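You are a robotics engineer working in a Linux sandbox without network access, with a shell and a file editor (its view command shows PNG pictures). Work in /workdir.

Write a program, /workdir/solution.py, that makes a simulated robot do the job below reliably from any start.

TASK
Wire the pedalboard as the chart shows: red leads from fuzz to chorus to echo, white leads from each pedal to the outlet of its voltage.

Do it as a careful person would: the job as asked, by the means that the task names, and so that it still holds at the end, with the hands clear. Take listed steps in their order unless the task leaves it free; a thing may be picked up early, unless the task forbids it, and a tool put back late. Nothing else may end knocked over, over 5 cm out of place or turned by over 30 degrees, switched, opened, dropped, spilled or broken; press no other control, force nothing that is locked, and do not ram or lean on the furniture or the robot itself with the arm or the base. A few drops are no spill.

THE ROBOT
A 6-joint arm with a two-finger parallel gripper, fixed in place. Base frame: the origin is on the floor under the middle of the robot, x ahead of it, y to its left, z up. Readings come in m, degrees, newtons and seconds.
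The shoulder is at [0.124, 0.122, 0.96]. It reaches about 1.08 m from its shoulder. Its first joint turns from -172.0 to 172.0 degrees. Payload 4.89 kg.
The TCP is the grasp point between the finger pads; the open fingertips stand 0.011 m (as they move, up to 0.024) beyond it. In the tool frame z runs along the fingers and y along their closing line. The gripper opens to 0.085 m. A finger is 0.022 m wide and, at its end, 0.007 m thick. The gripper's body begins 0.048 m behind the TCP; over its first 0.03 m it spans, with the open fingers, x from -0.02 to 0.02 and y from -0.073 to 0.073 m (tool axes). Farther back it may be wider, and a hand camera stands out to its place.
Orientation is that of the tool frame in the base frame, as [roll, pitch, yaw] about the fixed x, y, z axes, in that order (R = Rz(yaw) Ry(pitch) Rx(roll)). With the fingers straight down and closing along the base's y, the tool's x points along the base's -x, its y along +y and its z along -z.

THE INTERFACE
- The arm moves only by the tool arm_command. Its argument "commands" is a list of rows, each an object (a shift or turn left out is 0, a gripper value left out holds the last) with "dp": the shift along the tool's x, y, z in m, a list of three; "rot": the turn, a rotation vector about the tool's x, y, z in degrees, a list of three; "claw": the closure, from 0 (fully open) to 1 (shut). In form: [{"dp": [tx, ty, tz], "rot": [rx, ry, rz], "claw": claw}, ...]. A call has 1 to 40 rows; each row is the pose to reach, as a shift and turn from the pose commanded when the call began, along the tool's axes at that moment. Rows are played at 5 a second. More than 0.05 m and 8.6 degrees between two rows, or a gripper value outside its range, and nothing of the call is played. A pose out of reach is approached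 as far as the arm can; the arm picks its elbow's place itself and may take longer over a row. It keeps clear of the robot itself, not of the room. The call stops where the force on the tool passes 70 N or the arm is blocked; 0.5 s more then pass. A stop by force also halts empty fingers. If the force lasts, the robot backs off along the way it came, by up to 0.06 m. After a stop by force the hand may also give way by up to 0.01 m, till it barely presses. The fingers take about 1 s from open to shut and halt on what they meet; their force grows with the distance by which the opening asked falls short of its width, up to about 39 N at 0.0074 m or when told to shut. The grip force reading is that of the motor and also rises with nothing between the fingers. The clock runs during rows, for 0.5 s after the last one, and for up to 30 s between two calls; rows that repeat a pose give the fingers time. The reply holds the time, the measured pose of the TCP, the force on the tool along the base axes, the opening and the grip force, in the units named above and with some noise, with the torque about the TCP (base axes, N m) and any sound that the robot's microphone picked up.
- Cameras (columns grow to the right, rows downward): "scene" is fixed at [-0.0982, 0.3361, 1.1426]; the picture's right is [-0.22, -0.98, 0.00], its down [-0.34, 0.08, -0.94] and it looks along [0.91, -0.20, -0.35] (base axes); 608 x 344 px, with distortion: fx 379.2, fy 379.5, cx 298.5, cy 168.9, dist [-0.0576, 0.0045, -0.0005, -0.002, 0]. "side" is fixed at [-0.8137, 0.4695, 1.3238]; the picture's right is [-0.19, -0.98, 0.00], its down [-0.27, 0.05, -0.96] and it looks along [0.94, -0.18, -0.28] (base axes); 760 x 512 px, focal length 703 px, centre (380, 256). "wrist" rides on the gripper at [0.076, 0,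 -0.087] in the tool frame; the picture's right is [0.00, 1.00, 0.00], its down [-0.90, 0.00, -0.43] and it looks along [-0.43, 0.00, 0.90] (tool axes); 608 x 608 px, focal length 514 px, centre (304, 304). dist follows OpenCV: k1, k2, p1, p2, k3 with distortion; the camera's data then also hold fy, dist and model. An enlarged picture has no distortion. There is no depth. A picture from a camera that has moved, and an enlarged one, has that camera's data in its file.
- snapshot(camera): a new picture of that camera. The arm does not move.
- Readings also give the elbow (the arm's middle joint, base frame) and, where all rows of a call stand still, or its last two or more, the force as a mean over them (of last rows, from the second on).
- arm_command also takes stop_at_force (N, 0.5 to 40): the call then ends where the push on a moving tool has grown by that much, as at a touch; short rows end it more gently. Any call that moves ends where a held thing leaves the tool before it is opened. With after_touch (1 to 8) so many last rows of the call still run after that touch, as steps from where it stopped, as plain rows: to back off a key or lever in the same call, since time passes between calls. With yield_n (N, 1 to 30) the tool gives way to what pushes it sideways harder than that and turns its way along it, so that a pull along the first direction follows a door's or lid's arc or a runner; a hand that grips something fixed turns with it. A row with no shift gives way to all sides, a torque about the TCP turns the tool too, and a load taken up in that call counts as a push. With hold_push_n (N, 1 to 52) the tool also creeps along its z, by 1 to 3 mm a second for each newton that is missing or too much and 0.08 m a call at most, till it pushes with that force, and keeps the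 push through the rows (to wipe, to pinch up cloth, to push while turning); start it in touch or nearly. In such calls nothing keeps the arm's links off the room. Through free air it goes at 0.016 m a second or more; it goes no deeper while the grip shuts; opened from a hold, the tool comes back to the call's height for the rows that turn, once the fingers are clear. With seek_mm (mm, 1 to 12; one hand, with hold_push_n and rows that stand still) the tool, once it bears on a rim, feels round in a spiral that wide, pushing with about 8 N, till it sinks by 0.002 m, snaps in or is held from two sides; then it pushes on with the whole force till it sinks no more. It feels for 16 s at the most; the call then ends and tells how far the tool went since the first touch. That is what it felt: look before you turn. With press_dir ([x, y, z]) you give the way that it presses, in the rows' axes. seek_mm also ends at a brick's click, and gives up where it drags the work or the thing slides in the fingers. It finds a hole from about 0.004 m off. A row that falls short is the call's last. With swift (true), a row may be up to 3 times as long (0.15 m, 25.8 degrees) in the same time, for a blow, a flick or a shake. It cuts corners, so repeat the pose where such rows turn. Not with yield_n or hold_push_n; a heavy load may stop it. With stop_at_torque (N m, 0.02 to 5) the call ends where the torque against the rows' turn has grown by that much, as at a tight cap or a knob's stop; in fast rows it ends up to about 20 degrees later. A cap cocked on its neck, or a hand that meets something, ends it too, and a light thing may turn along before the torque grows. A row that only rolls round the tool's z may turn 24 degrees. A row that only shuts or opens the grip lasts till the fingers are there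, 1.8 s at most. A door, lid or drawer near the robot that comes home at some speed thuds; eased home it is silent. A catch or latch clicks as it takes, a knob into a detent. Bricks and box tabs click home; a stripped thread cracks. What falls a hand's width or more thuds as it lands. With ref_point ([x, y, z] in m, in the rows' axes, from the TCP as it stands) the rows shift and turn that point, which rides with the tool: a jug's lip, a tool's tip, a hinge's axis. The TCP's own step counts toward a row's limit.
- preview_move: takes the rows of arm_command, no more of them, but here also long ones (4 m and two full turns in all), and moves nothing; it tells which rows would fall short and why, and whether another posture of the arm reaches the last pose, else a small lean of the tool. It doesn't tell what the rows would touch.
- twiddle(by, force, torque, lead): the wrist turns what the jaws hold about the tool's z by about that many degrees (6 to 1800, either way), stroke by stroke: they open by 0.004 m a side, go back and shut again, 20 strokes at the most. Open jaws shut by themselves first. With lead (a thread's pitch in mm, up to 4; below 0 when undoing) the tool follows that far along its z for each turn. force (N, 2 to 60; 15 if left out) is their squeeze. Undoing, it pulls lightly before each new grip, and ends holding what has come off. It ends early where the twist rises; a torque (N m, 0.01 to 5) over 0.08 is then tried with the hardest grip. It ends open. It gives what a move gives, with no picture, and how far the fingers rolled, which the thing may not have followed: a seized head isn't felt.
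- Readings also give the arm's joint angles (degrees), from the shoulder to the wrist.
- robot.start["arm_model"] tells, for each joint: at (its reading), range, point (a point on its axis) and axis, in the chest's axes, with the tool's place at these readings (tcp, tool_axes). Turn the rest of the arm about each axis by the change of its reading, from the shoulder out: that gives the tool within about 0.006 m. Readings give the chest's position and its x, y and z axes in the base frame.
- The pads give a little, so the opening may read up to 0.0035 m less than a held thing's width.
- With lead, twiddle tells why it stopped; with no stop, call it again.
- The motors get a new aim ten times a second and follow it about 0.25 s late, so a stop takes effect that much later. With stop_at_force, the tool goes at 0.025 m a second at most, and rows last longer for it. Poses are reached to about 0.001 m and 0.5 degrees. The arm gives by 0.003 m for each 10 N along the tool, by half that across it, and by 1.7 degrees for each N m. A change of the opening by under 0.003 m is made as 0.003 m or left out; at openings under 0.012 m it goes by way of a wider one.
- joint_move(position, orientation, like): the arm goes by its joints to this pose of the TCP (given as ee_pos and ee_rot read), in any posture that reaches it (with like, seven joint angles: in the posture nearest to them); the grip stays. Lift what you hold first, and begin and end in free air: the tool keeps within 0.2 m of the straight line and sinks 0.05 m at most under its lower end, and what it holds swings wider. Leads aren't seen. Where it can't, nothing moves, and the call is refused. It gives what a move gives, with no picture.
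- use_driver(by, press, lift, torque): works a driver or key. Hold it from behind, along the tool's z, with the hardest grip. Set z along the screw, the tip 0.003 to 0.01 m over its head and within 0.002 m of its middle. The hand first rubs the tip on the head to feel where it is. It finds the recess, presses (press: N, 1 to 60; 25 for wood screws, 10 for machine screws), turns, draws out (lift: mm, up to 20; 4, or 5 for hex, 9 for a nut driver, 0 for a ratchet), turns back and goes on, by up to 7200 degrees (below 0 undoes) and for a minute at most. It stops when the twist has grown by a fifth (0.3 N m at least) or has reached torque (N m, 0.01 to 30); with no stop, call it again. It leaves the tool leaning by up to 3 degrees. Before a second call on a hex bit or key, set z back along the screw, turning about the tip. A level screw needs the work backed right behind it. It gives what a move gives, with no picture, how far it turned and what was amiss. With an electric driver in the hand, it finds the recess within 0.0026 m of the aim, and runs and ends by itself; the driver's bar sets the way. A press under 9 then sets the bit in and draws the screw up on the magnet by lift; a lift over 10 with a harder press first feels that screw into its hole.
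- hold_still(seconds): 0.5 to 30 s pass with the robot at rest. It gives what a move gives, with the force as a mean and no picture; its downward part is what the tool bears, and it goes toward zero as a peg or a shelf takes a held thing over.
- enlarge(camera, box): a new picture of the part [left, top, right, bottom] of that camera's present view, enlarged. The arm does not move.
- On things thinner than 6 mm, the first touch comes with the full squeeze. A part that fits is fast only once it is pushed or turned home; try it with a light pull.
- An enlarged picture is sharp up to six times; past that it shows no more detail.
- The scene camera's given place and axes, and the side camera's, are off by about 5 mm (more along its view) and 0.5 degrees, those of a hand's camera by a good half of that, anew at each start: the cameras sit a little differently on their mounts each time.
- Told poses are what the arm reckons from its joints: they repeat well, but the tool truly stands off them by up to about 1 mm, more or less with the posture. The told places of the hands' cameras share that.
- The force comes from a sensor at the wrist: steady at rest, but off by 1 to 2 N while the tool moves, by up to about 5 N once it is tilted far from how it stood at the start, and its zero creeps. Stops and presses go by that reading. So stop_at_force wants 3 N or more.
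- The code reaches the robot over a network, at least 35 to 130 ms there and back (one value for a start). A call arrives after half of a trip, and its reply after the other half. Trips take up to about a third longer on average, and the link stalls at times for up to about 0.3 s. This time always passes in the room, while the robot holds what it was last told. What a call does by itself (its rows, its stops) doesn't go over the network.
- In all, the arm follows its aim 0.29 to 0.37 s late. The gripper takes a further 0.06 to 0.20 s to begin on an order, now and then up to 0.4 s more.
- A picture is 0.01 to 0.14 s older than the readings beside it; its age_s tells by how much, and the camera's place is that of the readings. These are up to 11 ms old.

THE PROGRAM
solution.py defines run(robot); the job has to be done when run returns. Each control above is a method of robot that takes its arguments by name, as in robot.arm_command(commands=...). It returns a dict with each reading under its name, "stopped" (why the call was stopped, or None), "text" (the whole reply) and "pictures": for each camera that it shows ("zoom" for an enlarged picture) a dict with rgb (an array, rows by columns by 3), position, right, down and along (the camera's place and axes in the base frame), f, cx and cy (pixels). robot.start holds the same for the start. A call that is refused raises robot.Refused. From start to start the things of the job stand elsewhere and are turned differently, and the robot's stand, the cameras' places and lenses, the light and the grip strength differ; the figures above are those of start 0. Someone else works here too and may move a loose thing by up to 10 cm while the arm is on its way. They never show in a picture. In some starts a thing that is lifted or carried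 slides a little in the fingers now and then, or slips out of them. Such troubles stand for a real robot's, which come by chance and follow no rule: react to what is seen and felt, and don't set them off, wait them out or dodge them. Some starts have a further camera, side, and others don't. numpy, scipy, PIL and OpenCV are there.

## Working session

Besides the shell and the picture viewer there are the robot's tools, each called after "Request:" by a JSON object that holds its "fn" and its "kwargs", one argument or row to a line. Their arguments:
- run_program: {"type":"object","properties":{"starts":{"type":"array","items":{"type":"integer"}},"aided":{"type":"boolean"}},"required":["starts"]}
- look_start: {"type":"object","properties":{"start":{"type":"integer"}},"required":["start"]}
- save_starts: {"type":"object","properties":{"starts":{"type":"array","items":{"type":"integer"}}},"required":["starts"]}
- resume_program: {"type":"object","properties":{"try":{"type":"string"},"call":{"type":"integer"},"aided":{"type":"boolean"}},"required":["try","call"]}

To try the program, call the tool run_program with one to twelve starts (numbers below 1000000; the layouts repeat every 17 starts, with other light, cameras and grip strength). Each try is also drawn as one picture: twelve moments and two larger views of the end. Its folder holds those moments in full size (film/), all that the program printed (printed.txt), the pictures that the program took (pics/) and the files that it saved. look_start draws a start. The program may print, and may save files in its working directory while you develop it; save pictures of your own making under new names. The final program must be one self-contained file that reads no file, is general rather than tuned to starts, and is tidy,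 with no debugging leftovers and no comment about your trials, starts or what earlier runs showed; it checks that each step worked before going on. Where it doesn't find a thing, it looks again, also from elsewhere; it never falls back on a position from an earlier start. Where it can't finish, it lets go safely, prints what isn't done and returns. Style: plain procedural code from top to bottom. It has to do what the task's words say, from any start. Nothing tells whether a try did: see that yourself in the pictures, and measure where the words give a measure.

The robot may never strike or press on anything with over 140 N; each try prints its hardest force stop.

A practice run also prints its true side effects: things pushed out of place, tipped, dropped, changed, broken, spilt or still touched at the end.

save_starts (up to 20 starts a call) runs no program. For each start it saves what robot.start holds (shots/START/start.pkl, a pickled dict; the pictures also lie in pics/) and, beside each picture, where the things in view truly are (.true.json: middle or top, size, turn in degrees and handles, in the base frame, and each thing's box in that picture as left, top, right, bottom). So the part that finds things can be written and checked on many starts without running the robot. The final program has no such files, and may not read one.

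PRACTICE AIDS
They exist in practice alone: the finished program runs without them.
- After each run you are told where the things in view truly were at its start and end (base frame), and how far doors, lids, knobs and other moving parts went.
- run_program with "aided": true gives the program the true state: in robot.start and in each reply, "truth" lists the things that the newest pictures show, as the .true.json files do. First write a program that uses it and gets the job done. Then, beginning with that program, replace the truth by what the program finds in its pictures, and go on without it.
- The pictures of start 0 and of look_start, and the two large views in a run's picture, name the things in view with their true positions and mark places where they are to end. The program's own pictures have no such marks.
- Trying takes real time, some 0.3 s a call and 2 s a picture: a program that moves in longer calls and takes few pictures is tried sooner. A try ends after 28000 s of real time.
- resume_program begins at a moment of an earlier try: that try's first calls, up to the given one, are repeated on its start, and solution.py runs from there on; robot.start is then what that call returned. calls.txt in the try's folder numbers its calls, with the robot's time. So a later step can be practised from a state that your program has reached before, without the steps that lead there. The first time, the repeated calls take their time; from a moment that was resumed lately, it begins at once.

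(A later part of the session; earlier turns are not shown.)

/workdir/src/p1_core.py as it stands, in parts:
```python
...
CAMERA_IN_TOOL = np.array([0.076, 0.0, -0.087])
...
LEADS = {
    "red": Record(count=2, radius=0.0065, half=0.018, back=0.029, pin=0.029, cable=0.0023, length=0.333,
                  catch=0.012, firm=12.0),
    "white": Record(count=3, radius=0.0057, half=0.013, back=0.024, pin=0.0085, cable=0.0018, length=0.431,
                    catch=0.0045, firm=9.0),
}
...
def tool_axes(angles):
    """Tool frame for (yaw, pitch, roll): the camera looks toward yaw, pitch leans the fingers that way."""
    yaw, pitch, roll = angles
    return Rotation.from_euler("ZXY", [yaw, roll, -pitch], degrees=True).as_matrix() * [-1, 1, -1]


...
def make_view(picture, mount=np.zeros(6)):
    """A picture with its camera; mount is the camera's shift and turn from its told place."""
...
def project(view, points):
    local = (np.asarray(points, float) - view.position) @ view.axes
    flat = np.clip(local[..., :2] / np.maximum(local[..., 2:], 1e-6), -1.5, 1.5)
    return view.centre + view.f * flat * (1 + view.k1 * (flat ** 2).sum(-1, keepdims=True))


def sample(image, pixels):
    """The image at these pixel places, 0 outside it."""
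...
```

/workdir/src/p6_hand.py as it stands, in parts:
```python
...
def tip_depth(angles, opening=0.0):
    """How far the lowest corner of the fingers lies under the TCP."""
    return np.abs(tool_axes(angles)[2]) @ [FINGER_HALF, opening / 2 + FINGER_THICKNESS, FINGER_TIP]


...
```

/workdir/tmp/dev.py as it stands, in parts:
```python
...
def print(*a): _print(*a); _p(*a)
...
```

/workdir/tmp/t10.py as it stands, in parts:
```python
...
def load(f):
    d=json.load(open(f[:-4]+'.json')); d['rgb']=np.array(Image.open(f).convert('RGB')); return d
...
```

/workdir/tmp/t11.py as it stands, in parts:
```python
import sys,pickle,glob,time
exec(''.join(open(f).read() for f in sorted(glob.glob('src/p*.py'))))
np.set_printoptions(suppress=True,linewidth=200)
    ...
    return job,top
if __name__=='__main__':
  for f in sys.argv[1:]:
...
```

```bash
cd /workdir && for s in 19 23 24 21 22 37; do echo "== $s"; cat runs/012_start$s/printed.txt | cut -c1-170; done
```

```text
== 19
1 PLUG -304 -65 92 > fuzz 1 m 154
2 SHIFT red 114 -56 -59
3 SHIFT red 89 -82 -54
     157.3 7 -149 27 w 0.004 [] in row 12: the force on the tool changed b
4 SHIFT red 101 -98 -51
5 SHIFT red 32 -135 -115
     238.9 -64 -137 27 w 0.0127 [] in row 12: the force on the tool changed b
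6 SHIFT red -49 -154 -153
     289.8 -6 -141 37 w 0.0031 [] in row 12: the force on the tool changed b
7 SHIFT red -74 -152 91
     343.1 -229 -163 26 w 0.0127 [] in row 12: the force on the tool changed b
8 PLUG -205 -174 23 > chorus -1 m 78
9 PLUG 209 -68 -79 > echo -1 m 150
10 SHIFT red -132 -94 70
     486.0 -79 -114 82 w 0.0124 [] in row 8: the force on the tool changed by
the lead was held back or lost on the way
     490.6 -83 -111 26 w 0.0124 [] in row 12: the force on the tool changed b
  board [ 1.3 -1.9] 0.25
11 SHIFT red -84 -110 61
12 SHIFT red -1 -122 48
     570.4 70 -100 28 w 0.0124 [] in row 12: the force on the tool changed b
13 PLUG 42 -119 44 > chorus 1 m 148
14 PLUG 272 -94 -80 > echo 0 m 133
15 PLUG -189 -146 88 > supply 0 m 120
16 PLUG -365 -151 110 > supply 1 m 128
17 SHIFT white 73 -181 -138
18 SHIFT white 59 -141 -90
the fingers did not come down on the bare bench
19 SHIFT white 64 -142 -77
     876.9 -81 -119 28 w 0.0019 [] in row 12: the force on the tool changed b
20 SHIFT white 16 -198 -82
     919.2 -75 -114 29 w 0.0025 [] in row 12: the force on the tool changed b
21 SHIFT white -39 -203 156
     955.0 -1 -104 96 w 0.0025 [] in row 9: the force on the tool changed by
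the lead was held back or lost on the way
the plug is not where it seemed to be
23 SHIFT white 24 -130 -138
     1018.9 -51 -149 108 w 0.0112 [] in row 15: the force on the tool changed b
the lead was held back or lost on the way
24 PLUG -7 -97 -135 > chorus 0 m 89
     1074.3 71 -21 60 w 0.0112 [] in row 10: the force on the tool changed b
    at -3.4 [ 0.3 -0.3] NO SNAP Fmax 1
the plug has left jack ('chorus', 0)
  gaps [-1.5, 2.5, 0.2, -1.6, None, None]
26 PLUG 63 -74 9 > chorus 0 m 19
27 PLUG -266 -194 76 > fuzz 0 m 129
     1175.5 -213 -23 61 w 0.0112 [] in row 10: the force on the tool changed b
28 PLUG 170 -206 -93 > supply -1 m 149
29 PRESS ('supply', 0) 0.0029804492393306955
    at 0.1 [0.2 0.1] NO SNAP Fmax 23
    at 0.1 [0.3 0.2] NO SNAP Fmax 23
  gaps [1.1, 0.6, -1.4, -0.4, 3.4, 0.1, 2.7, 3.0]
  gaps [1.0, 0.5, -1.9, -0.4, 3.2, 0.2, 1.1, -0.1, 0.3, -0.0, -1.6, -1.3, -0.8, -2.8, -2.1, -1.1, -4.0, -2.0, -0.7, 0.8]
The pedalboard is wired.
== 23
1 PLUG -229 -63 92 > fuzz 1 m 153
2 SHIFT red 118 -56 -61
3 PLUG 100 -161 -77 > chorus -1 m 159
4 PLUG 180 -76 -75 > echo -1 m 157
5 SHIFT red -135 -116 82
     254.6 -117 -116 50 w 0.0137 [] in row 3: the force on the tool changed by
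     256.7 -102 -105 67 w 0.0137 [] in row 3: the force on the tool changed by
the lead was held back or lost on the way
     258.8 -103 -105 44 w 0.0137 [] in row 8: the force on the tool changed by
6 PLUG -105 -106 66 > chorus 1 m 157
     292.8 -49 -132 110 w 0.0129 [] in row 8: the force on the tool changed by
the lead was held back or lost on the way
     297.2 -47 -135 28 w 0.0129 [] in row 17: the force on the tool changed b
the pedalboard has been moved
  board [-0.5 -1.7] -0.01
7 SHIFT red -62 -110 48
     346.1 -72 -123 35 w 0.0033 [] in row 12: the force on the tool changed b
8 SHIFT red -41 -148 115
     386.5 10 -125 101 w 0.0022 [] in row 11: the force on the tool changed b
the lead was held back or lost on the way
     393.6 65 -108 27 w 0.0022 [] in row 12: the force on the tool changed b
  board [-1.2 -1. ] -0.27
9 PLUG -42 -95 -154 > chorus 1 m 25
     448.8 106 -25 60 w 0.0126 [] in row 12: the force on the tool changed b
    at -5.0 [-0.7 -0.2] NO SNAP Fmax 4
10 PRESS ('chorus', 1) 0.0061983434701114
  gaps [-0.1, -0.1, 7.1, 6.2]
11 SHIFT white -100 -126 100
12 PLUG -95 -76 102 > supply 0 m 105
13 SHIFT white 330 1 -67
     608.7 219 -123 33 w 0.01 [] in row 12: the force on the tool changed b
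14 SHIFT white 221 -122 -68
15 PLUG 178 -99 -50 > echo 0 m 129
     689.0 213 -26 60 w 0.0111 [] in row 8: the force on the tool changed by
     695.8 213 -21 61 w 0.0111 ['ch: [0.0033, 0.0029, 0.0005]'] in row 10: it sank and bears again, or is 
16 PLUG -97 -166 73 > supply 1 m 145
     744.2 -35 -25 61 w 0.0115 [] in row 9: the force on the tool changed by
     749.2 -36 -15 62 w 0.0115 ['ch: [0.0059, 0.0058, 0.0014]', 'heard: snap'] in row 10: it sank and bears again, or is 
17 PLUG 343 -84 -66 > chorus 0 m 142
    at 1.3 [-0.6  0.4] SNAP Fmax 22
18 PRESS ('chorus', 0) 0.008201343684253284
    at -5.5 [-0.3  0.1] NO SNAP Fmax 22
    at -5.5 [-0.3 -0.2] NO SNAP Fmax 22
  gaps [-0.6, 0.9, 1.0, -0.3, 9.3, 8.2]
the plug has left jack ('chorus', 0)
  gaps [-0.2, 2.9, 1.6, -0.2, 12.9, None]
20 SHIFT white 69 -10 0
the fingers met something over the bench
the plug is not where it seemed to be
the plug is not where it seemed to be
the plug is not where it seemed to be
24 SHIFT white 79 11 -2
the fingers met something over the bench
25 SHIFT white 76 12 0
the fingers do not hold what they should
26 SHIFT white 76 12 0
the fingers do not hold what they should
27 SHIFT white 77 11 0
     1019.4 -22 -194 82 w 0.0007 ['heard: pop'] 
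the fingers do not hold what they should
28 SHIFT white 14 -113 4
     1063.3 -93 -144 30 w 0.0015 [] in row 12: the force on the tool changed b
29 SHIFT white -70 -95 -5
the fingers do not hold what they should
30 SHIFT white -69 -95 -6
the fingers do not hold what they should
31 SHIFT white -70 -96 -7
32 PLUG 62 -113 44 > chorus 0 m 55
     1206.5 70 -22 66 w 0.0111 ['ch: [0.0006, 0.0013, 0.0047]'] in row 10: it sank and bears again, or is 
     1208.9 70 -21 66 w 0.0111 [] in row 10: the force on the tool changed b
    at -4.4 [-0.6  4.8] NO SNAP Fmax 8
the plug has left jack ('chorus', 0)
  gaps [-0.6, 1.8, 1.7, -0.2, None, None]
34 PLUG 243 -173 -58 > chorus 0 m 79
     1266.9 70 -26 60 w 0.0111 [] in row 10: the force on the tool changed b
     1277.0 69 -18 62 w 0.0111 ['uch: [0.002, 0.0037, 0.0008]'] in row 10: it sank and bears again, or is 
    at -0.5 [-1.5  0.8] NO SNAP Fmax 26
35 PRESS ('chorus', 0) 0.007151504952855088
the fingers met something beside the plug
36 PRESS ('chorus', 0) 0.012367319894651832
  gaps [-0.5, 2.9, 1.8, -0.4, 6.6, 7.2, -0.6, 1.5, 1.9, -0.6, None, 12.4]
37 PLUG 86 -114 67 > chorus 0 m 124
38 PLUG -223 -219 62 > fuzz 0 m 105
the plug is not where it seemed to be
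40 SHIFT white 79 -3 -19
     1469.4 73 -179 30 w 0.0011 [] in row 12: the force on the tool changed b
41 PRESS ('chorus', 0) 0.0053274876647741425
    at -3.4 [-0.6 -0.4] NO SNAP Fmax 10
    at -2.9 [-0.7 -0.5] NO SNAP Fmax 24
  gaps [1.0, -0.6, 1.1, 1.6, -0.8, 4.5, 5.3]
42 PLUG 66 -119 -2 > supply -1 m 130
     1537.0 43 -160 138 w 0.0111 [] in row 10: the force on the tool changed b
the lead was held back or lost on the way
43 SHIFT white 65 -170 -10
44 PLUG -59 -123 -48 > supply -1 m 132
     1633.4 -108 -23 63 w 0.0111 [] in row 5: the force on the tool changed by
    at -5.9 [-0.7  2.3] NO SNAP Fmax 6
the plug has left jack ('supply', -1)
  gaps [0.9, -0.0, -1.2, -0.6, None, None]
46 SHIFT white -89 -34 25
47 SHIFT white -53 -108 -2
48 PLUG -91 -107 19 > supply -1 m 132
     1767.1 -107 -20 63 w 0.0111 [] in row 8: the force on the tool changed by
    at -3.9 [-0.4  1.2] NO SNAP Fmax 5
49 PRESS ('supply', -1) 0.004779555081892345
    at -3.0 [-0.5  0.1] NO SNAP Fmax 5
    at -3.2 [-0.5  0.2] NO SNAP Fmax 5
  gaps [1.0, 0.1, -0.7, -1.9, 5.7, 4.8]
50 PRESS ('supply', -1) 0.005317122166762351
  gaps [0.4, -0.1, -1.0, -1.8, 5.9, 5.3]
51 PRESS ('chorus', 0) 0.005400598923551015
    at -5.4 [-0.6 -0.2] NO SNAP Fmax 13
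    at -5.3 [-0.5 -0.2] NO SNAP Fmax 13
  gaps [1.0, 0.2, -0.7, -1.9, 2.9, -0.1, 1.6, -0.3, 1.7, -0.1, -0.8, -1.0, 0.1, 5.4]
52 PRESS ('chorus', 0) 0.005223898218649414
    at -4.7 [-0.1 -0.1] NO SNAP Fmax 13
    at -4.4 [ 0.  -0.3] NO SNAP Fmax 23
  gaps [1.1, -0.0, -0.8, -1.2, 1.3, -0.4, 1.5, -0.5, 1.7, -1.4, -1.3, -1.2, 0.2, 5.2]
the pedalboard has been moved
  board [ 1.4 -2.4] 0.36
  gaps [2.2, 1.0, 0.1, 0.1, 3.1, 1.2, 3.1, 0.8, 2.4, 0.8, -0.1, -0.3, 1.0, 1.3, -0.3, -1.2, -1.4, -1.3, 1.0, -0.0]
The pedalboard is wired.
== 24
1 PLUG -243 -56 88 > fuzz 1 m 150
2 SHIFT red 117 -57 -60
     117.8 60 -138 27 w 0.0028 [] in row 12: the force on the tool changed b
3 PLUG 116 -129 -79 > chorus -1 m 156
4 PLUG 306 -94 -91 > echo -1 m 153
5 SHIFT red -128 -83 72
     263.4 -95 -75 26 w 0.0123 [] in row 12: the force on the tool changed b
6 SHIFT red -96 -73 55
7 SHIFT red -66 -110 53
8 SHIFT red -83 -142 54
     382.1 -24 -120 31 w 0.0035 [] in row 12: the force on the tool changed b
9 PLUG -53 -82 35 > chorus 1 m 151
     429.3 107 -43 61 w 0.0129 [] in row 11: the force on the tool changed b
     431.6 107 -43 61 w 0.0129 [] in row 9: the force on the tool changed by
    at -26.3 [0.3 0.6] NO SNAP Fmax 2
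the plug has left jack ('chorus', 1)
  gaps [-1.6, -0.2, None, None]
11 PLUG 62 -51 -1 > chorus 1 m 144
12 PLUG 346 -46 -76 > echo 0 m 125
13 SHIFT white -175 -125 105
     582.6 -141 -74 31 w 0.0115 [] in row 12: the force on the tool changed b
14 PLUG -141 -77 78 > supply 0 m 127
     622.7 -71 -26 61 w 0.0112 [] in row 8: the force on the tool changed by
     631.2 -70 -20 62 w 0.0112 ['ouch: [0.003, 0.002, 0.0012]'] in row 10: it sank and bears again, or is 
15 PLUG -272 -115 80 > supply 1 m 139
16 SHIFT white 205 -172 -100
the fingers do not hold what they should
17 SHIFT white 212 -170 -59
18 PLUG 236 -127 -61 > chorus 0 m 143
     820.4 72 -20 62 w 0.0115 [] in row 10: the force on the tool changed b
    at -3.0 [0.5 1.1] NO SNAP Fmax 5
19 PRESS ('chorus', 0) 0.004964796657750669
  gaps [-2.0, 0.8, 0.4, -0.5, 5.3, 5.0]
20 PLUG -86 -206 106 > fuzz 0 m 154
21 PLUG 187 -169 -93 > supply -1 m 127
  gaps [1.8, -0.7, -1.6, -1.3, 2.5, -4.0, 1.3, -0.3, 0.3, -0.9, -0.5, -1.1, 0.8, -0.8, -0.6, -0.9, -1.7, -1.4, 0.7, -3.3]
The pedalboard is wired.
== 21
1 PLUG -174 -64 95 > fuzz 1 m 153
2 SHIFT red 124 -58 -61
3 PLUG 102 -155 -78 > chorus -1 m 158
4 PLUG 322 -76 -84 > echo -1 m 155
5 PLUG -89 -32 49 > chorus 1 m 153
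6 PLUG 355 -106 -88 > echo 0 m 129
7 SHIFT white -163 -123 89
8 PLUG -139 -176 93 > supply 0 m 142
9 PLUG -195 -130 81 > supply 1 m 153
10 PLUG 282 -216 -104 > chorus 0 m 145
11 PLUG -261 -245 99 > fuzz 0 m 141
12 PLUG 174 -177 -86 > supply -1 m 144
  gaps [0.9, -3.8, -1.7, -2.1, 2.8, -0.5, 3.0, -2.8, 0.7, -2.4, -0.8, -1.2, 0.2, -2.7, -1.1, -1.4, -2.0, -1.8, 0.4, -0.7]
The pedalboard is wired.
== 22
1 PLUG 186 -75 -97 > chorus -1 m 155
     74.4 35 -44 58 w 0.0124 [] in row 11: the force on the tool changed b
     80.1 35 -26 59 w 0.0124 [] in row 26: the force on the tool changed b
    at -9.4 [-0.1 -0.5] NO SNAP Fmax 4
2 PRESS ('chorus', -1) 0.00917970452854126
  gaps [8.7, 9.2]
3 PLUG -237 -31 52 > fuzz 1 m 154
4 PLUG 315 -128 -98 > echo -1 m 137
5 SHIFT red -128 -107 78
6 PLUG -111 -72 67 > chorus 1 m 158
7 PLUG 181 -159 -78 > echo 0 m 28
8 PLUG -190 -88 75 > supply 0 m 100
9 PLUG 168 -201 -104 > chorus 0 m 143
10 PLUG -318 -86 68 > supply 1 m 129
     510.5 -35 -21 60 w 0.0116 ['ch: [0.0019, 0.0019, 0.0001]'] in row 10: it sank and bears again, or is 
11 PLUG -158 -193 84 > fuzz 0 m 143
12 PLUG 159 -234 -98 > supply -1 m 137
     627.3 -108 -20 61 w 0.0116 ['ch: [0.0018, 0.0025, 0.0001]'] in row 10: it sank and bears again, or is 
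  gaps [-0.5, -0.7, -2.0, -1.2, 1.9, -0.4, 0.3, -0.5, 0.3, -0.2, -1.2, -1.3, -0.1, -1.4, -1.1, -1.1, -1.8, -1.5, 0.2, -0.4]
The pedalboard is wired.
== 37
1 PLUG 176 -74 -104 > chorus -1 m 62
     71.3 35 -39 61 w 0.0125 [] in row 12: the force on the tool changed b
     75.7 35 -27 60 w 0.0125 [] in row 19: the force on the tool changed b
    at -10.0 [-0.1 -0. ] NO SNAP Fmax 2
2 PRESS ('chorus', -1) 0.0099101877307805
  gaps [10.1, 9.9]
3 PLUG -245 -40 52 > fuzz 1 m 154
     149.8 -177 -44 60 w 0.0128 [] in row 10: the force on the tool changed b
    at -9.1 [-0.2 -1.4] NO SNAP Fmax 4
4 PRESS ('fuzz', 1) 0.009116690866575787
  gaps [6.8, 9.1]
5 PLUG 308 -95 -90 > echo -1 m 156
6 PLUG -128 -88 72 > chorus 1 m 158
7 PLUG 310 -122 -87 > echo 0 m 154
8 SHIFT white -188 -166 93
9 PLUG -140 -159 91 > supply 0 m 142
10 PLUG -285 -127 92 > supply 1 m 111
11 PLUG 217 -111 -90 > chorus 0 m 136
12 PLUG -285 -168 84 > fuzz 0 m 142
13 PLUG 165 -218 -94 > supply -1 m 158
  gaps [-0.6, -0.5, -2.7, -1.2, 1.5, -0.6, -0.3, -1.2, -0.3, -1.5, -1.4, -1.5, -0.7, -0.8, -1.4, -1.5, -2.1, -2.1, 0.2, -1.1]
The pedalboard is wired.
```

```bash
cd /workdir && ls runs/012_start22/*h*.jpg runs/012_start24/*h*.jpg runs/012_start37/*h*.jpg | tr '\n' ' '; python3 - <<'E'
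import cv2,numpy as np,glob
fs=[glob.glob(f'runs/012_start{s}/{n}h*.jpg')[0] for s,n in [(22,'01'),(22,'03'),(37,'01'),(37,'03'),(24,'09'),(24,'14')]]
ims=[cv2.putText(cv2.imread(f)[60:608,30:578].copy(),f[9:],(5,20),0,0.6,(0,255,255),2) for f in fs]
cv2.imwrite('tmp/a.png',np.vstack([np.hstack(ims[:3]),np.hstack(ims[3:])]))
E
```

```text
runs/012_start22/01h3.jpg runs/012_start22/03h6.jpg runs/012_start22/04h8.jpg runs/012_start22/05h10.jpg runs/012_start22/06h12.jpg runs/012_start22/07h14.jpg runs/012_start22/08h16.jpg runs/012_start22/09h18.jpg runs/012_start22/10h20.jpg runs/012_start22/11h22.jpg runs/012_start22/12h24.jpg runs/012_start24/01h3.jpg runs/012_start24/02h5.jpg runs/012_start24/03h7.jpg runs/012_start24/04h9.jpg runs/012_start24/05h11.jpg runs/012_start24/06h13.jpg runs/012_start24/07h15.jpg runs/012_start24/08h17.jpg runs/012_start24/09h19.jpg runs/012_start24/11h22.jpg runs/012_start24/12h24.jpg runs/012_start24/13h26.jpg runs/012_start24/14h28.jpg runs/012_start24/15h30.jpg runs/012_start24/17h33.jpg runs/012_start24/18h35.jpg runs/012_start24/20h38.jpg runs/012_start24/21h40.jpg runs/012_start37/01h3.jpg runs/012_start37/03h6.jpg runs/012_start37/05h9.jpg runs/012_start37/06h11.jpg runs/012_start37/07h13.jpg runs/012_start37/08h15.jpg runs/012_start37/09h17.jpg runs/012_start37/10h19.jpg runs/012_start37/11h21.jpg runs/012_start37/12h23.jpg runs/012_start37/13h25.jpg 
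```

View /workdir/tmp/a.png

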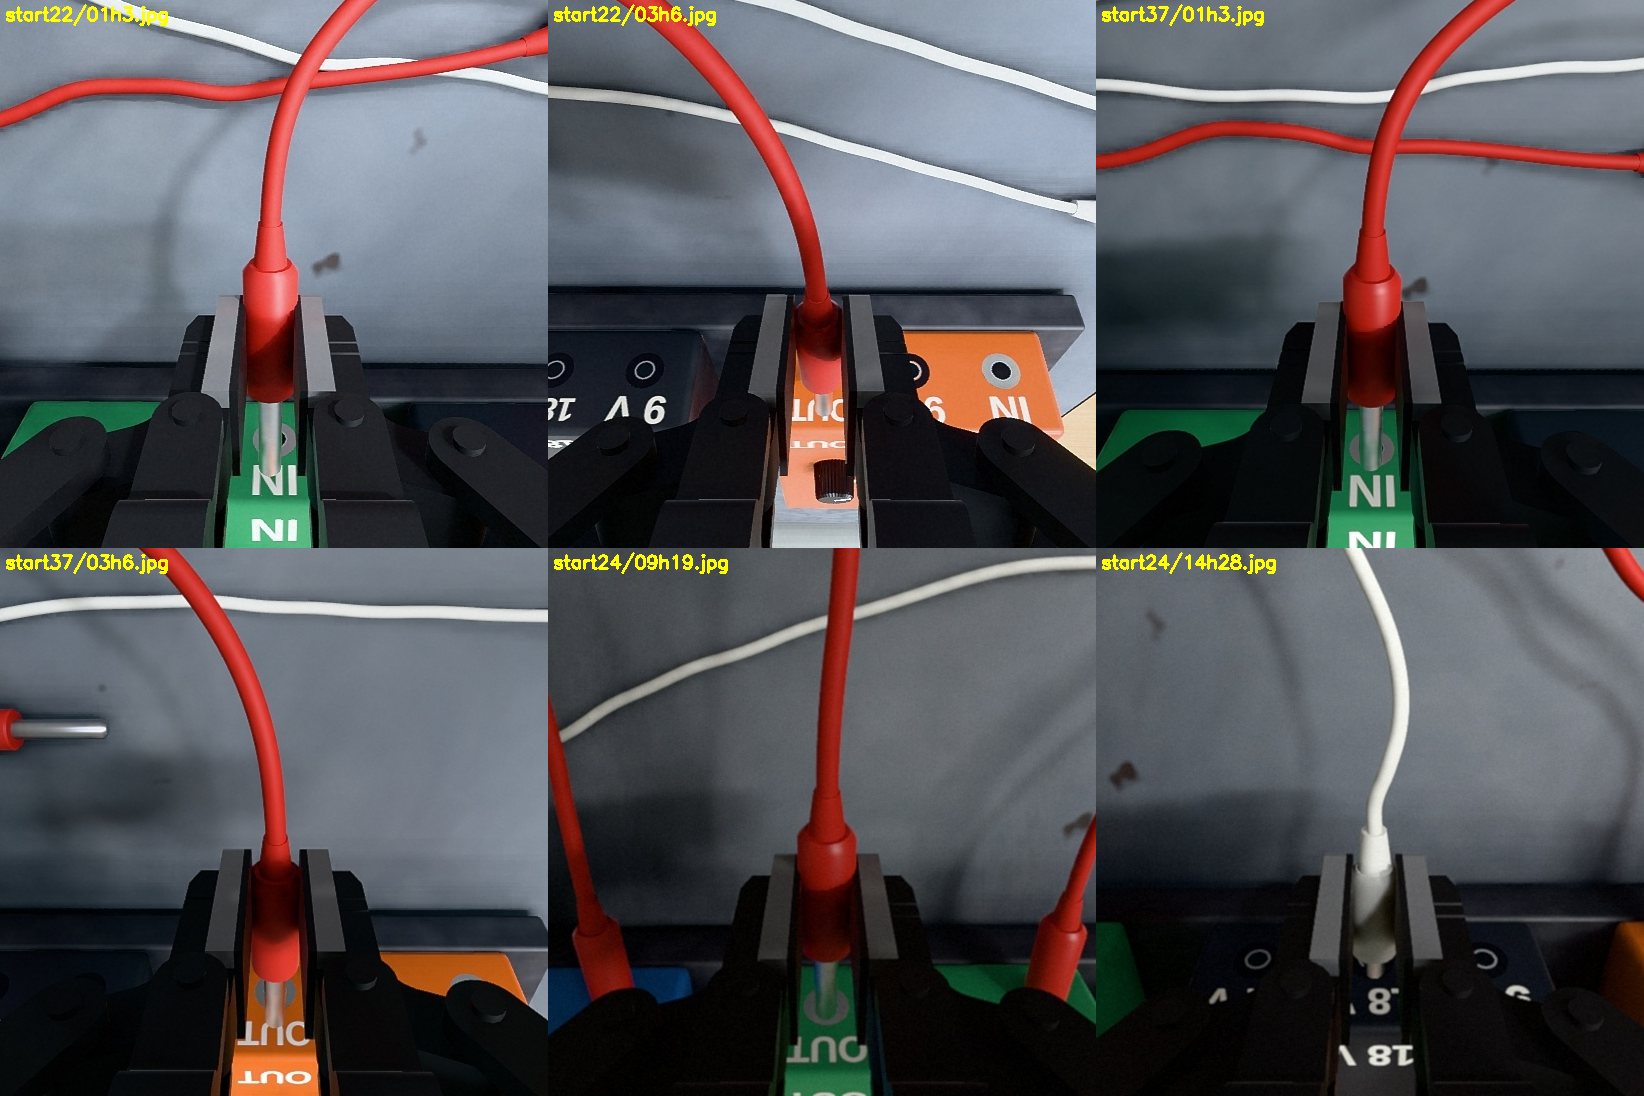

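```bash
cd /workdir && show(){ awk -v a="$2" -v b="$3" '$1+0>=a && $1+0<=b' runs/012_start$1/moves.txt | cut -c1-130; echo; }; show 22 58 83; show 37 58 78; show 37 135 152; show 24 412 434; show 19 1060 1077; show 23 430 451; show 24 810 822; show 23 1755 1770; grep adjust runs/012_start22/moves.txt | tail -1;  grep adjust runs/012_start37/moves.txt | tail -1
```

```text
59.1 [187.3 -75.7  24.8] [-45.3   2.7   0.2] F[-0.3  0.2 -0.2] w0.0124 [] 
69.5 [ 35.4 -64.1  82.5] [51.5  3.  -0.2] F[-0.5  0.1 -0.5] w0.0124 [] 
71.6 [ 34.8 -58.2  59.7] [51.5  3.  -0.2] F[-0.4 -0.2 -0.2] w0.0124 [] 
74.4 [ 34.7 -44.   58.4] [51.5  2.4  0.5] F[-0.2  0.1 -0.8] w0.0124 [] stopped in row 11: the force on the tool changed by as much
     74.4 35 -44 58 w 0.0124 [] in row 11: the force on the tool changed b
80.1 [ 34.8 -26.4  58.9] [51.6  1.9  0.3] F[-0.1 -0.1 -3.4] w0.0124 [] stopped in row 26: the force on the tool changed by as much
     80.1 35 -26 59 w 0.0124 [] in row 26: the force on the tool changed b
81.0 [ 34.9 -26.6  58.9] [51.6  2.3  0.4] F[ 0.2  0.3 -3.7] w0.0124 [] 
82.3 [ 35.2 -26.3  60.2] [51.6  2.8  0.4] F[-0.2 -0.5 -0.5] w0.0232 [] 

66.2 [ 35.5 -64.6  82.6] [45.3  3.1  0.4] F[-0.  -0.6 -0.2] w0.0125 [] 
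68.3 [ 34.8 -57.9  60.3] [45.4  3.3 -0.1] F[ 0.1 -0.  -0.1] w0.0125 [] 
71.3 [ 34.9 -39.2  60.8] [45.1  3.  -0.1] F[-0.8 -0.4  0.2] w0.0125 [] stopped in row 12: the force on the tool changed by as much
     71.3 35 -39 61 w 0.0125 [] in row 12: the force on the tool changed b
75.7 [ 35.1 -26.9  60. ] [45.3  2.7  0.1] F[-0.6  2.  -0.2] w0.0125 [] stopped in row 19: the force on the tool changed by as much
     75.7 35 -27 60 w 0.0125 [] in row 19: the force on the tool changed b
76.6 [ 34.9 -27.   60. ] [44.9  2.8  0.2] F[-0.9  0.2 -2. ] w0.0125 [] 
77.9 [ 35.2 -26.9  60.5] [44.9  2.8  0.2] F[ 0.1 -0.   0.3] w0.0232 [] 

141.2 [-177.   -82.    83.5] [45.2 10.9  0. ] F[ 0.2 -0.8  0. ] w0.0128 [] 
143.3 [-177.8  -75.9   61.7] [45.3 10.9 -0. ] F[-0.2 -0.4  0. ] w0.0128 [] 
147.2 [-177.   -47.1   60.4] [45.2 11.   0.3] F[-2.6 -3.   0.2] w0.0128 [] 
149.8 [-177.1  -43.7   59.9] [45.3 10.5  0.5] F[-0.4 -0.9  0. ] w0.0128 [] stopped in row 10: the force on the tool changed by as 
     149.8 -177 -44 60 w 0.0128 [] in row 10: the force on the tool changed b
150.7 [-177.2  -43.9   59.8] [45.1 10.9  0.2] F[-2.6 -1.4  0.8] w0.0128 [] 

424.6 [107.6 -63.8  81.7] [43.6  2.8  0.3] F[-0.4  0.1  0.2] w0.0129 [] 
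426.6 [106.8 -57.1  60.1] [43.6  3.  -0.1] F[-0.1 -0.4  0.7] w0.0129 [] 
429.3 [107.  -42.8  60.5] [43.6  3.1 -0.1] F[-0.1 -0.4 -0.4] w0.0129 [] stopped in row 11: the force on the tool changed by as muc
     429.3 107 -43 61 w 0.0129 [] in row 11: the force on the tool changed b
431.6 [107.3 -42.5  60.5] [44.1  3.2 -0.1] F[-0.7 -1.3  1.6] w0.0129 [] stopped in row 9: the force on the tool changed by as much
     431.6 107 -43 61 w 0.0129 [] in row 9: the force on the tool changed by
432.5 [107.3 -42.5  60.5] [44.1  3.2 -0.1] F[-0.5 -0.8  1.7] w0.0129 [] 
433.8 [107.6 -42.6  59.6] [44.1  3.2 -0.1] F[ 0.  -0.1  0.4] w0.0245 [] 

1067.0 [ 70.8 -43.7  82.5] [43.4  2.9 -0.2] F[-1.2  0.5  0.1] w0.0112 [] 
1069.1 [ 71.3 -38.3  61.1] [43.3  3.3  0.1] F[-0.8  0.8 -0.3] w0.0112 [] 
1071.8 [ 71.1 -21.6  60. ] [43.8  2.8 -0.1] F[-0.8 -0.4 -0.3] w0.0112 [] 
1074.3 [ 71.3 -20.8  60.3] [43.7  1.8  0. ] F[-0.7 -0.   0. ] w0.0112 [] stopped in row 10: the force on the tool changed by as mu
     1074.3 71 -21 60 w 0.0112 [] in row 10: the force on the tool changed b
1075.2 [ 71.3 -20.8  60.4] [43.7  1.8  0. ] F[-0.8 -0.  -0.1] w0.0112 [] 
1076.7 [ 71.3 -20.8  60.4] [43.7  1.8  0. ] F[-0.6 -0.2 -0.1] w0.0217 [] 

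439.9 [106.9 -65.4  81.8] [43.5  2.6 -0.1] F[-0.2  0.5 -0.8] w0.0126 [] 
441.9 [107.5 -61.2  60.4] [43.5  3.   0.2] F[-1.1  0.1  0.5] w0.0126 [] 
445.8 [106.6 -32.6  59.9] [43.3  3.   0.1] F[-2.1 -4.   0.3] w0.0126 [] 
448.8 [106.4 -24.8  59.9] [43.3  2.7  0. ] F[-0.7  2.7 -1.8] w0.0126 [] stopped in row 12: the force on the tool changed by as muc
     448.8 106 -25 60 w 0.0126 [] in row 12: the force on the tool changed b
449.8 [106.3 -24.8  59.9] [43.3  2.8 -0.2] F[ 0.4  0.1 -0.5] w0.0126 [] 

813.3 [ 70.1 -43.7  81.3] [43.9  2.9 -0.2] F[-0.5  0.2  0.2] w0.0115 [] 
815.3 [ 70.8 -36.6  61.3] [43.9  2.9 -0.2] F[-0.1  0.3  0.6] w0.0115 [] 
817.8 [ 71.4 -22.6  61.6] [43.9  3.3  0.1] F[-0.9 -4.3  2.6] w0.0115 [] 
820.4 [ 71.5 -19.8  62. ] [43.8  2.5  0.1] F[ 0.6 -0.4 -0.2] w0.0115 [] stopped in row 10: the force on the tool changed by as muc
     820.4 72 -20 62 w 0.0115 [] in row 10: the force on the tool changed b
821.2 [ 71.5 -19.8  62. ] [43.8  2.6  0.1] F[ 0.1 -0.1 -0.1] w0.0115 [] 

1760.3 [-107.3  -44.    82.2] [43.7  3.3  0.1] F[-0.7 -0.2 -0.1] w0.0111 [] 
1762.4 [-107.2  -37.3   61.1] [43.2  3.  -0.2] F[0.8 0.  0.1] w0.0111 [] 
1764.9 [-107.   -23.1   61.4] [43.2  2.7 -0.2] F[-0.4 -4.9  1.4] w0.0111 [] 
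1767.1 [-107.3  -20.3   62.6] [43.4  2.2  0.1] F[-3.6 -3.6  1.6] w0.0111 [] stopped in row 8: the force on the tool changed by as 
     1767.1 -107 -20 63 w 0.0111 [] in row 8: the force on the tool changed by
1767.9 [-107.4  -20.7   62.3] [43.2  3.   0.2] F[-2.5  1.7  2.8] w0.0111 [] 
1769.2 [-106.2  -20.9   61.3] [43.2  3.   0.2] F[-0.6  0.1  0.3] w0.0218 [] 

  adjust 21 0.16 [ 0.9  0.3  1.   2.4 -1.  -0.3] [0.583  0.233  0.7402]
  adjust 21 0.11 [-0.4 -0.4  4.6  4.2 -0.7 -1.8] [0.7912 0.2271 0.7402]
```

```bash
cd /workdir && ls runs/012_start19/pics | head -8; cat runs/012_start19/pics/$(ls runs/012_start19/pics | grep wrist.json | sed -n 12p); head -30 runs/012_start19/calls.txt | cut -c1-200; ls runs/012_start19/pics | wc -l
```

```text
000_scene.json
000_scene.png
000_side.json
000_side.png
000_wrist.json
000_wrist.png
001_scene.json
001_scene.png
{"position": [0.4512, 0.1008, 0.908], "right": [0.5918, 0.8061, -0.0048], "down": [0.7278, -0.5318, 0.4331], "along": [0.3466, -0.2597, -0.9014], "f": 514.1, "cx": 304.0, "cy": 304.0, "age_s": 0.107}1 0.1 s snapshot
2 3.9 s arm_command
3 4.0 s snapshot
4 7.8 s arm_command
5 7.9 s snapshot
6 10.7 s arm_command
7 10.8 s snapshot
8 14.5 s arm_command
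9 14.6 s snapshot
10 15.9 s arm_command
11 18.8 s arm_command
12 18.9 s snapshot
13 20.2 s arm_command
14 23.1 s arm_command
15 23.2 s snapshot
16 24.5 s arm_command
17 27.4 s arm_command
18 27.4 s snapshot
19 28.8 s arm_command
20 31.0 s arm_command
21 31.1 s snapshot
22 36.8 s arm_command
23 40.2 s arm_command
24 40.4 s enlarge
25 42.2 s arm_command
26 42.4 s enlarge
27 48.8 s arm_command
28 48.9 s enlarge
29 51.2 s arm_command
30 54.8 s arm_command
272
```

```bash
cd /workdir && cat > tmp/t12.py <<'E'
import sys,pickle,glob,re
exec(''.join(open(f).read() for f in sorted(glob.glob('src/p*.py'))))
def cases(run):
    L=open(f'runs/{run}/moves.txt').read().split('\n'); out=[]
    for i,l in enumerate(L):
        m=re.match(r'(\d+) PLUG .* > (\w+) (-?\d)',l)
        if not m: continue
        n=int(m[1]); jack=(m[2],int(m[3])); fs=glob.glob(f'runs/{run}/{n:02d}h*.jpg')
        if not fs: continue
        j=next(k for k in range(i,len(L)) if 'bench' in L[k]); bench=float(L[j].split()[1])
        row=next(L[k] for k in range(j+1,len(L)) if re.match(r'\d',L[k]) and '[' in L[k])
        g=re.findall(r'\[([^\]]*)\]',row); p=np.array(g[0].split(),float)/1000; a=np.array(g[1].split(),float)
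        e=next(k for k in range(j,len(L)) if L[k].startswith('---'))
        txt='\n'.join(L[j:e]); res=('NO' if 'NO SNAP' in txt else 'ok')+('+seek' if 'first touch' in txt else '')+('+stop' if 'changed by' in txt else '')
        d=pickle.load(open(f'runs/{run}/{n:02d}s.pkl','rb'))
        colour='red' if jack[0]!='supply' and jack[1] else 'white'
        out.append(Record(f=fs[0],colour=colour,p=p,pitch=a[1],bench=bench,mount=d['mount'],res=res,jack=jack))
    return out
def handview(c):
    ax=tool_axes((90,c.pitch,0))
    pic=dict(rgb=cv2.imread(c.f)[:,:,::-1],position=c.p+ax@CAMERA_IN_TOOL,right=ax@[0,1,0],down=ax@[-0.9026,0,-0.4305],along=ax@[-0.4305,0,0.9026],f=514.1,cx=304,cy=304)
    return make_view(pic,c.mount)
if __name__=='__main__':
    ims=[]
    for run in sys.argv[2:]:
        for c in cases(run):
            if c.colour!=sys.argv[1]: continue
            lead=LEADS[c.colour]; v=handview(c)
            mid=np.array([c.p[0],-(lead.half+lead.pin+0.018),c.p[2]-tip_depth((90,c.pitch,0))+lead.radius-0.0008])
            im=v.rgb.copy()
            for s,r in((-lead.back,0.003),(-lead.half,lead.radius),(lead.half,lead.radius),(lead.half+lead.pin,0.003)):
                t=np.linspace(0,2*np.pi,30)
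                cv2.polylines(im,[np.int32(16*project(v,mid+np.c_[r*np.cos(t),s+0*t,r*np.sin(t)]))],True,(0,255,0),1,shift=4)
            im=im[250:570,254:354].copy()
            cv2.putText(im,c.f[14:22].replace('t','')[-5:],(2,12),0,0.45,(255,255,0),1); cv2.putText(im,c.res,(2,26),0,0.42,(255,255,0),1); cv2.putText(im,'p%d'%round(c.pitch),(2,40),0,0.42,(255,255,0),1)
            ims.append(im)
    while len(ims)%16: ims.append(0*ims[0])
    cv2.imwrite('tmp/a.png',np.vstack([np.hstack(ims[i:i+16]) for i in range(0,len(ims),16)])[:,:,::-1])
E
python3 tmp/t12.py white 012_start19 012_start23 012_start24 012_start22 012_start21 012_start37
```

```text
(no output)
```

View /workdir/tmp/a.png

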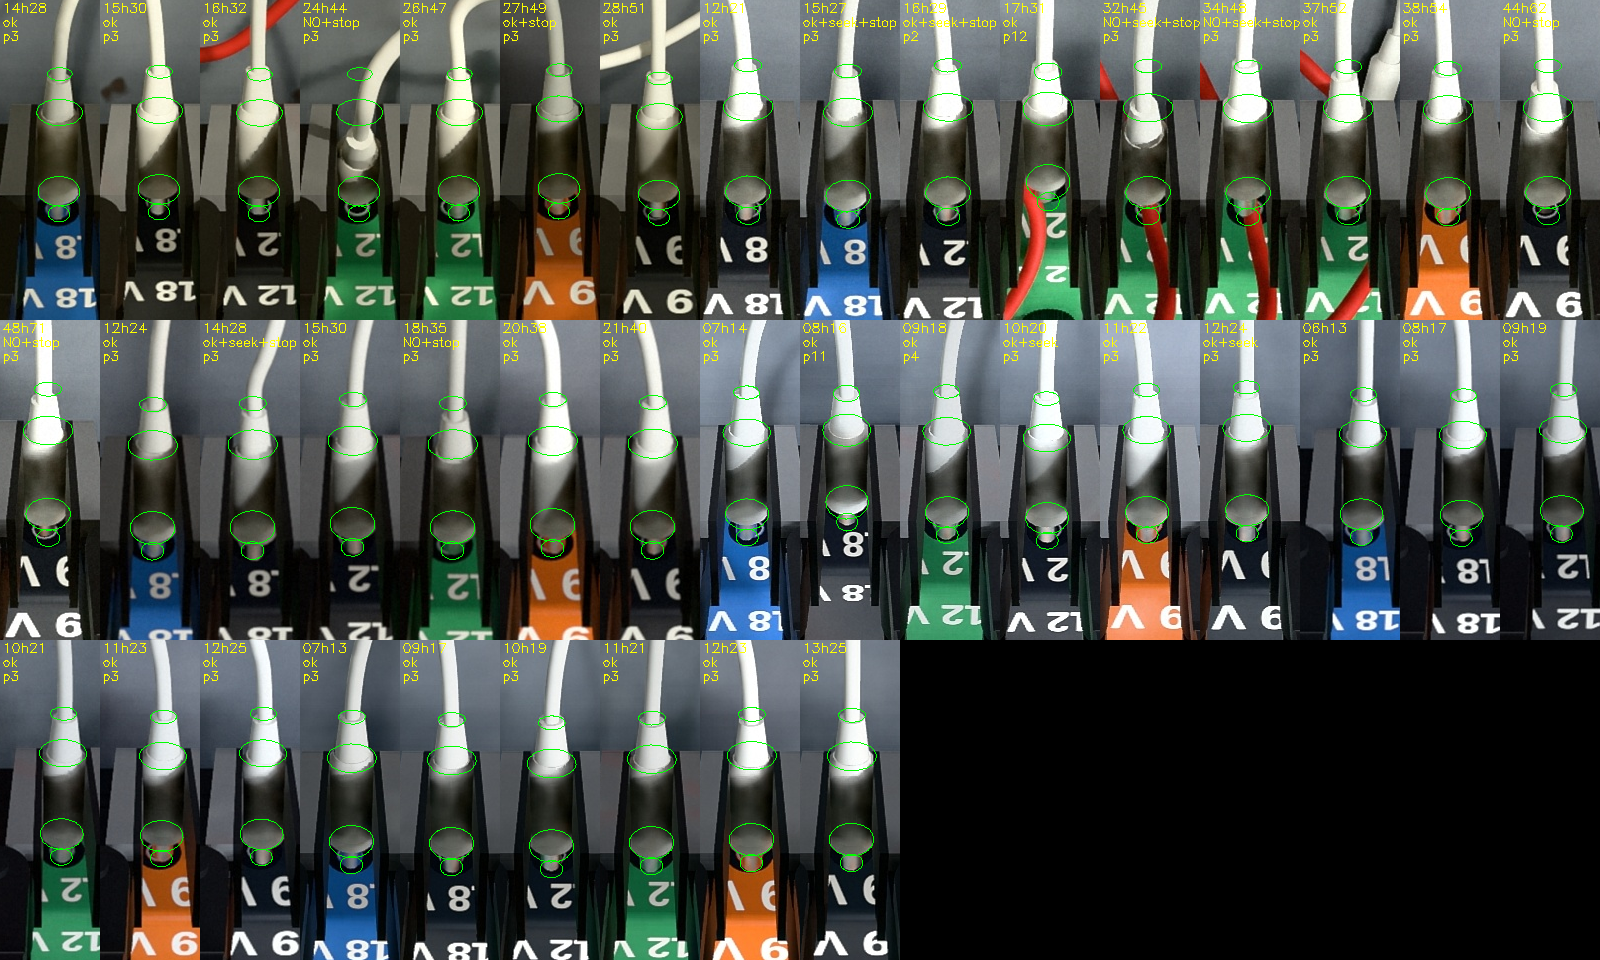

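```bash
cd /workdir && python3 tmp/t12.py red 012_start19 012_start23 012_start24 012_start22 012_start21 012_start37
```

```text
(no output)
```

View /workdir/tmp/a.png

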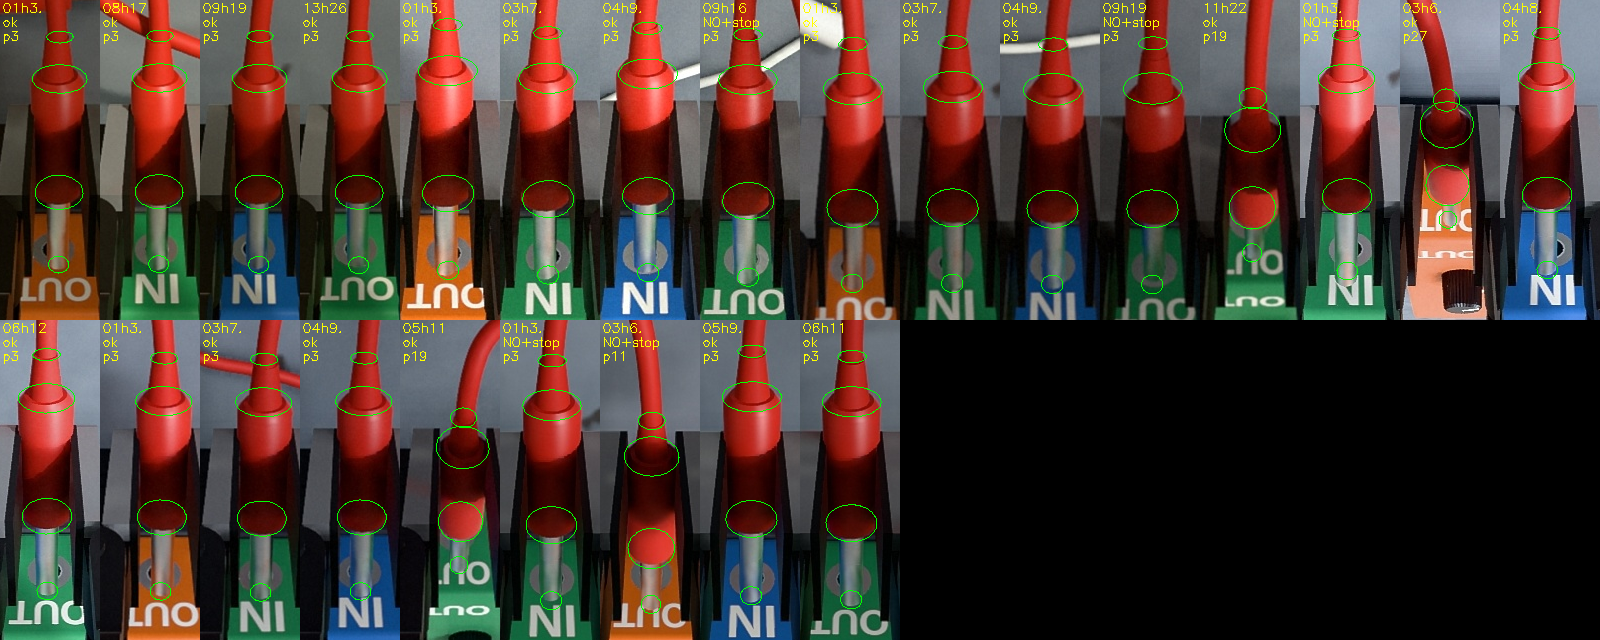

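```bash
cd /workdir && cat > tmp/t13.py <<'E'
exec(open('tmp/t12.py').read().split("if __name__")[0])
def outline(lead):
    arcs=[(lead.half,lead.radius,np.arange(-60,61,10)),(lead.half+lead.pin-0.0005,0.0027,np.arange(-60,61,10)),
          (-lead.half+0.0008,lead.radius-0.0004,np.r_[-135:-104:6,105:136:6]),(-lead.back,lead.cable+0.0008,np.r_[-135:-104:6,105:136:6])]
    return np.array([(s,r*np.sin(a),r*np.cos(a)) for s,r,aa in arcs for a in np.radians(aa)]),np.concatenate([np.full(len(a[2]),w/len(a[2])) for a,w in zip(arcs,W)])
W=(1,0.6,1,0.5)
def fit(v,lead,front):
    g=cv2.GaussianBlur(np.log(np.float32(v.rgb)+25),(0,0),0.8)
    e=np.sqrt(np.minimum(np.linalg.norm(cv2.Sobel(g,-1,0,1),axis=-1),2.0))
    pts,w=outline(lead); pts=pts-[lead.half,0,0]
    best=None; S=[]
    side=(v.position-front)[0]*0
    for tilt in np.arange(-12,40,0.75):
        c,s=np.cos(np.radians(tilt)),np.sin(np.radians(tilt))
        ax=np.array([[0,c,-s],[1,0,0],[0,s,c]])
        sl=np.arange(-0.006,0.0061,0.0002)
        P=front+(pts@ax)[None]+sl[:,None,None]*np.array([0,1,0])
        sc=sample(e,project(v,P))@w-0.004*abs(tilt)-25*np.abs(sl)
        S.append(sc.max())
        if best is None or sc.max()>best[0]: best=(sc.max(),tilt,sl[sc.argmax()],P[sc.argmax()])
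    return best
ims=[]
for run in sys.argv[2:]:
    for c in cases(run):
        if c.colour!=sys.argv[1]: continue
        lead=LEADS[c.colour]; v=handview(c)
        front=np.array([c.p[0],-(lead.pin+0.018),c.p[2]-tip_depth((90,c.pitch,0))+lead.radius-0.0008])
        sc,tilt,sl,P=fit(v,lead,front)
        im=v.rgb.copy()
        for p in project(v,P): im[int(round(p[1])),int(round(p[0]))]=(0,255,0)
        im=im[250:570,254:354].copy()
        for k,t in enumerate((c.f[14:22].replace('t','')[-5:],c.res,'%.1f %.1f'%(tilt,sl*1000),'%.2f'%sc)): cv2.putText(im,t,(2,12+14*k),0,0.45,(255,255,0),1)
        ims.append(im); print(c.f[14:],c.res,tilt,round(sl*1000,1),round(sc,2),end=' | ')
while len(ims)%16: ims.append(0*ims[0])
cv2.imwrite('tmp/a.png',np.vstack([np.hstack(ims[i:i+16]) for i in range(0,len(ims),16)])[:,:,::-1])
E
R="012_start19 012_start23 012_start24 012_start22 012_start21 012_start37"; python3 tmp/t13.py red $R; echo; echo; python3 tmp/t13.py white $R
```

```text
19/01h3.jpg ok 0.0 -0.6 2.79 | 19/08h17.jpg ok 0.75 -0.0 3.01 | 19/09h19.jpg ok 6.75 -2.4 3.04 | 19/13h26.jpg ok 6.0 -2.2 2.71 | 23/01h3.jpg ok -0.75 -1.0 2.64 | 23/03h7.jpg ok 0.0 -1.6 2.75 | 23/04h9.jpg ok 6.75 -3.6 2.64 | 23/09h16.jpg NO+stop -5.25 -0.0 2.77 | 24/01h3.jpg ok 0.0 0.6 3.1 | 24/03h7.jpg ok 6.0 -1.6 2.82 | 24/04h9.jpg ok 1.5 -0.2 3.07 | 24/09h19.jpg NO+stop 6.0 -0.2 2.98 | 24/11h22.jpg ok 4.5 -1.0 2.73 | 22/01h3.jpg NO+stop -5.25 0.6 3.25 | 22/03h6.jpg ok 1.5 -0.4 2.82 | 22/04h8.jpg ok 6.0 -1.4 3.1 | 22/06h12.jpg ok 0.75 -0.2 3.1 | 21/01h3.jpg ok 0.75 -0.0 3.09 | 21/03h7.jpg ok 5.25 -0.8 3.15 | 21/04h9.jpg ok 6.0 -1.4 3.04 | 21/05h11.jpg ok 0.75 -0.2 3.04 | 37/01h3.jpg NO+stop 3.0 -0.8 3.3 | 37/03h6.jpg NO+stop 3.75 -2.2 3.05 | 37/05h9.jpg ok 5.25 -1.2 3.16 | 37/06h11.jpg ok 0.75 0.6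 3.35 | 

19/14h28.jpg ok 3.0 -0.2 3.23 | 19/15h30.jpg ok 1.5 -1.6 3.04 | 19/16h32.jpg ok 0.75 -2.0 3.0 | 19/24h44.jpg NO+stop -12.0 0.8 3.08 | 19/26h47.jpg ok 1.5 -0.2 3.22 | 19/27h49.jpg ok+stop 0.75 -1.0 2.97 | 19/28h51.jpg ok 2.25 -2.0 3.07 | 23/12h21.jpg ok -0.75 -0.8 2.6 | 23/15h27.jpg ok+seek+stop 23.25 4.6 2.8 | 23/16h29.jpg ok+seek+stop -1.5 -0.8 2.59 | 23/17h31.jpg ok 1.5 -2.0 2.64 | 23/32h45.jpg NO+seek+stop 24.75 -2.4 2.59 | 23/34h48.jpg NO+seek+stop 28.5 0.4 2.42 | 23/37h52.jpg ok -8.25 0.6 2.76 | 23/38h54.jpg ok 24.75 4.4 2.85 | 23/44h62.jpg NO+stop 15.75 0.6 2.69 | 23/48h71.jpg NO+stop 23.25 1.4 2.59 | 24/12h24.jpg ok -1.5 -0.4 2.9 | 24/14h28.jpg ok+seek+stop 2.25 1.4 2.92 | 24/15h30.jpg ok -0.75 -0.2 2.96 | 24/18h35.jpg NO+stop -10.5 1.2 2.87 | 24/20h38.jpg ok 1.5 -0.4 2.99 | 24/21h40.jpg ok 0.75 -1.2 2.86 | 22/07h14.jpg ok 3.0 -1.2 3.3 | 22/08h16.jpg ok 3.0 -1.6 3.62 | 22/09h18.jpg ok 3.0 -0.8 3.29 | 22/10h20.jpg ok+seek 2.25 -2.0 3.38 | 22/11h22.jpg ok 3.0 0.2 2.93 | 22/12h24.jpg ok+seek 2.25 0.6 3.44 | 21/06h13.jpg ok 1.5 0.6 3.21 | 21/08h17.jpg ok 3.0 -1.4 3.28 | 21/09h19.jpg ok 3.0 -0.0 3.43 | 21/10h21.jpg ok 3.0 -0.4 3.15 | 21/11h23.jpg ok 1.5 -1.2 3.18 | 21/12h25.jpg ok 3.0 0.2 3.21 | 37/07h13.jpg ok 2.25 -1.2 3.51 | 37/09h17.jpg ok 2.25 -0.4 3.3 | 37/10h19.jpg ok 2.25 -1.8 3.28 | 37/11h21.jpg ok 2.25 -0.2 3.61 | 37/12h23.jpg ok 2.25 0.6 3.28 | 37/13h25.jpg ok 0.75 -0.0 3.7 | 
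```

```bash
cd /workdir && python3 - <<'E'
import cv2,numpy as np,glob
ims=[]
for s,n in [(19,24),(23,32),(23,44),(23,48),(24,18),(24,14),(24,9),(23,9),(37,1),(22,1),(37,3),(24,20)]:
    f=sorted(glob.glob(f'runs/012_start{s}/{n:02d}c*.jpg'))[-1]
    im=cv2.imread(f)[30:430,30:430].copy(); cv2.putText(im,f[14:],(5,20),0,0.6,(0,255,255),2); ims.append(im)
cv2.imwrite('tmp/a.png',np.vstack([np.hstack(ims[i:i+4]) for i in (0,4,8)]))
E
```

```text
(no output)
```

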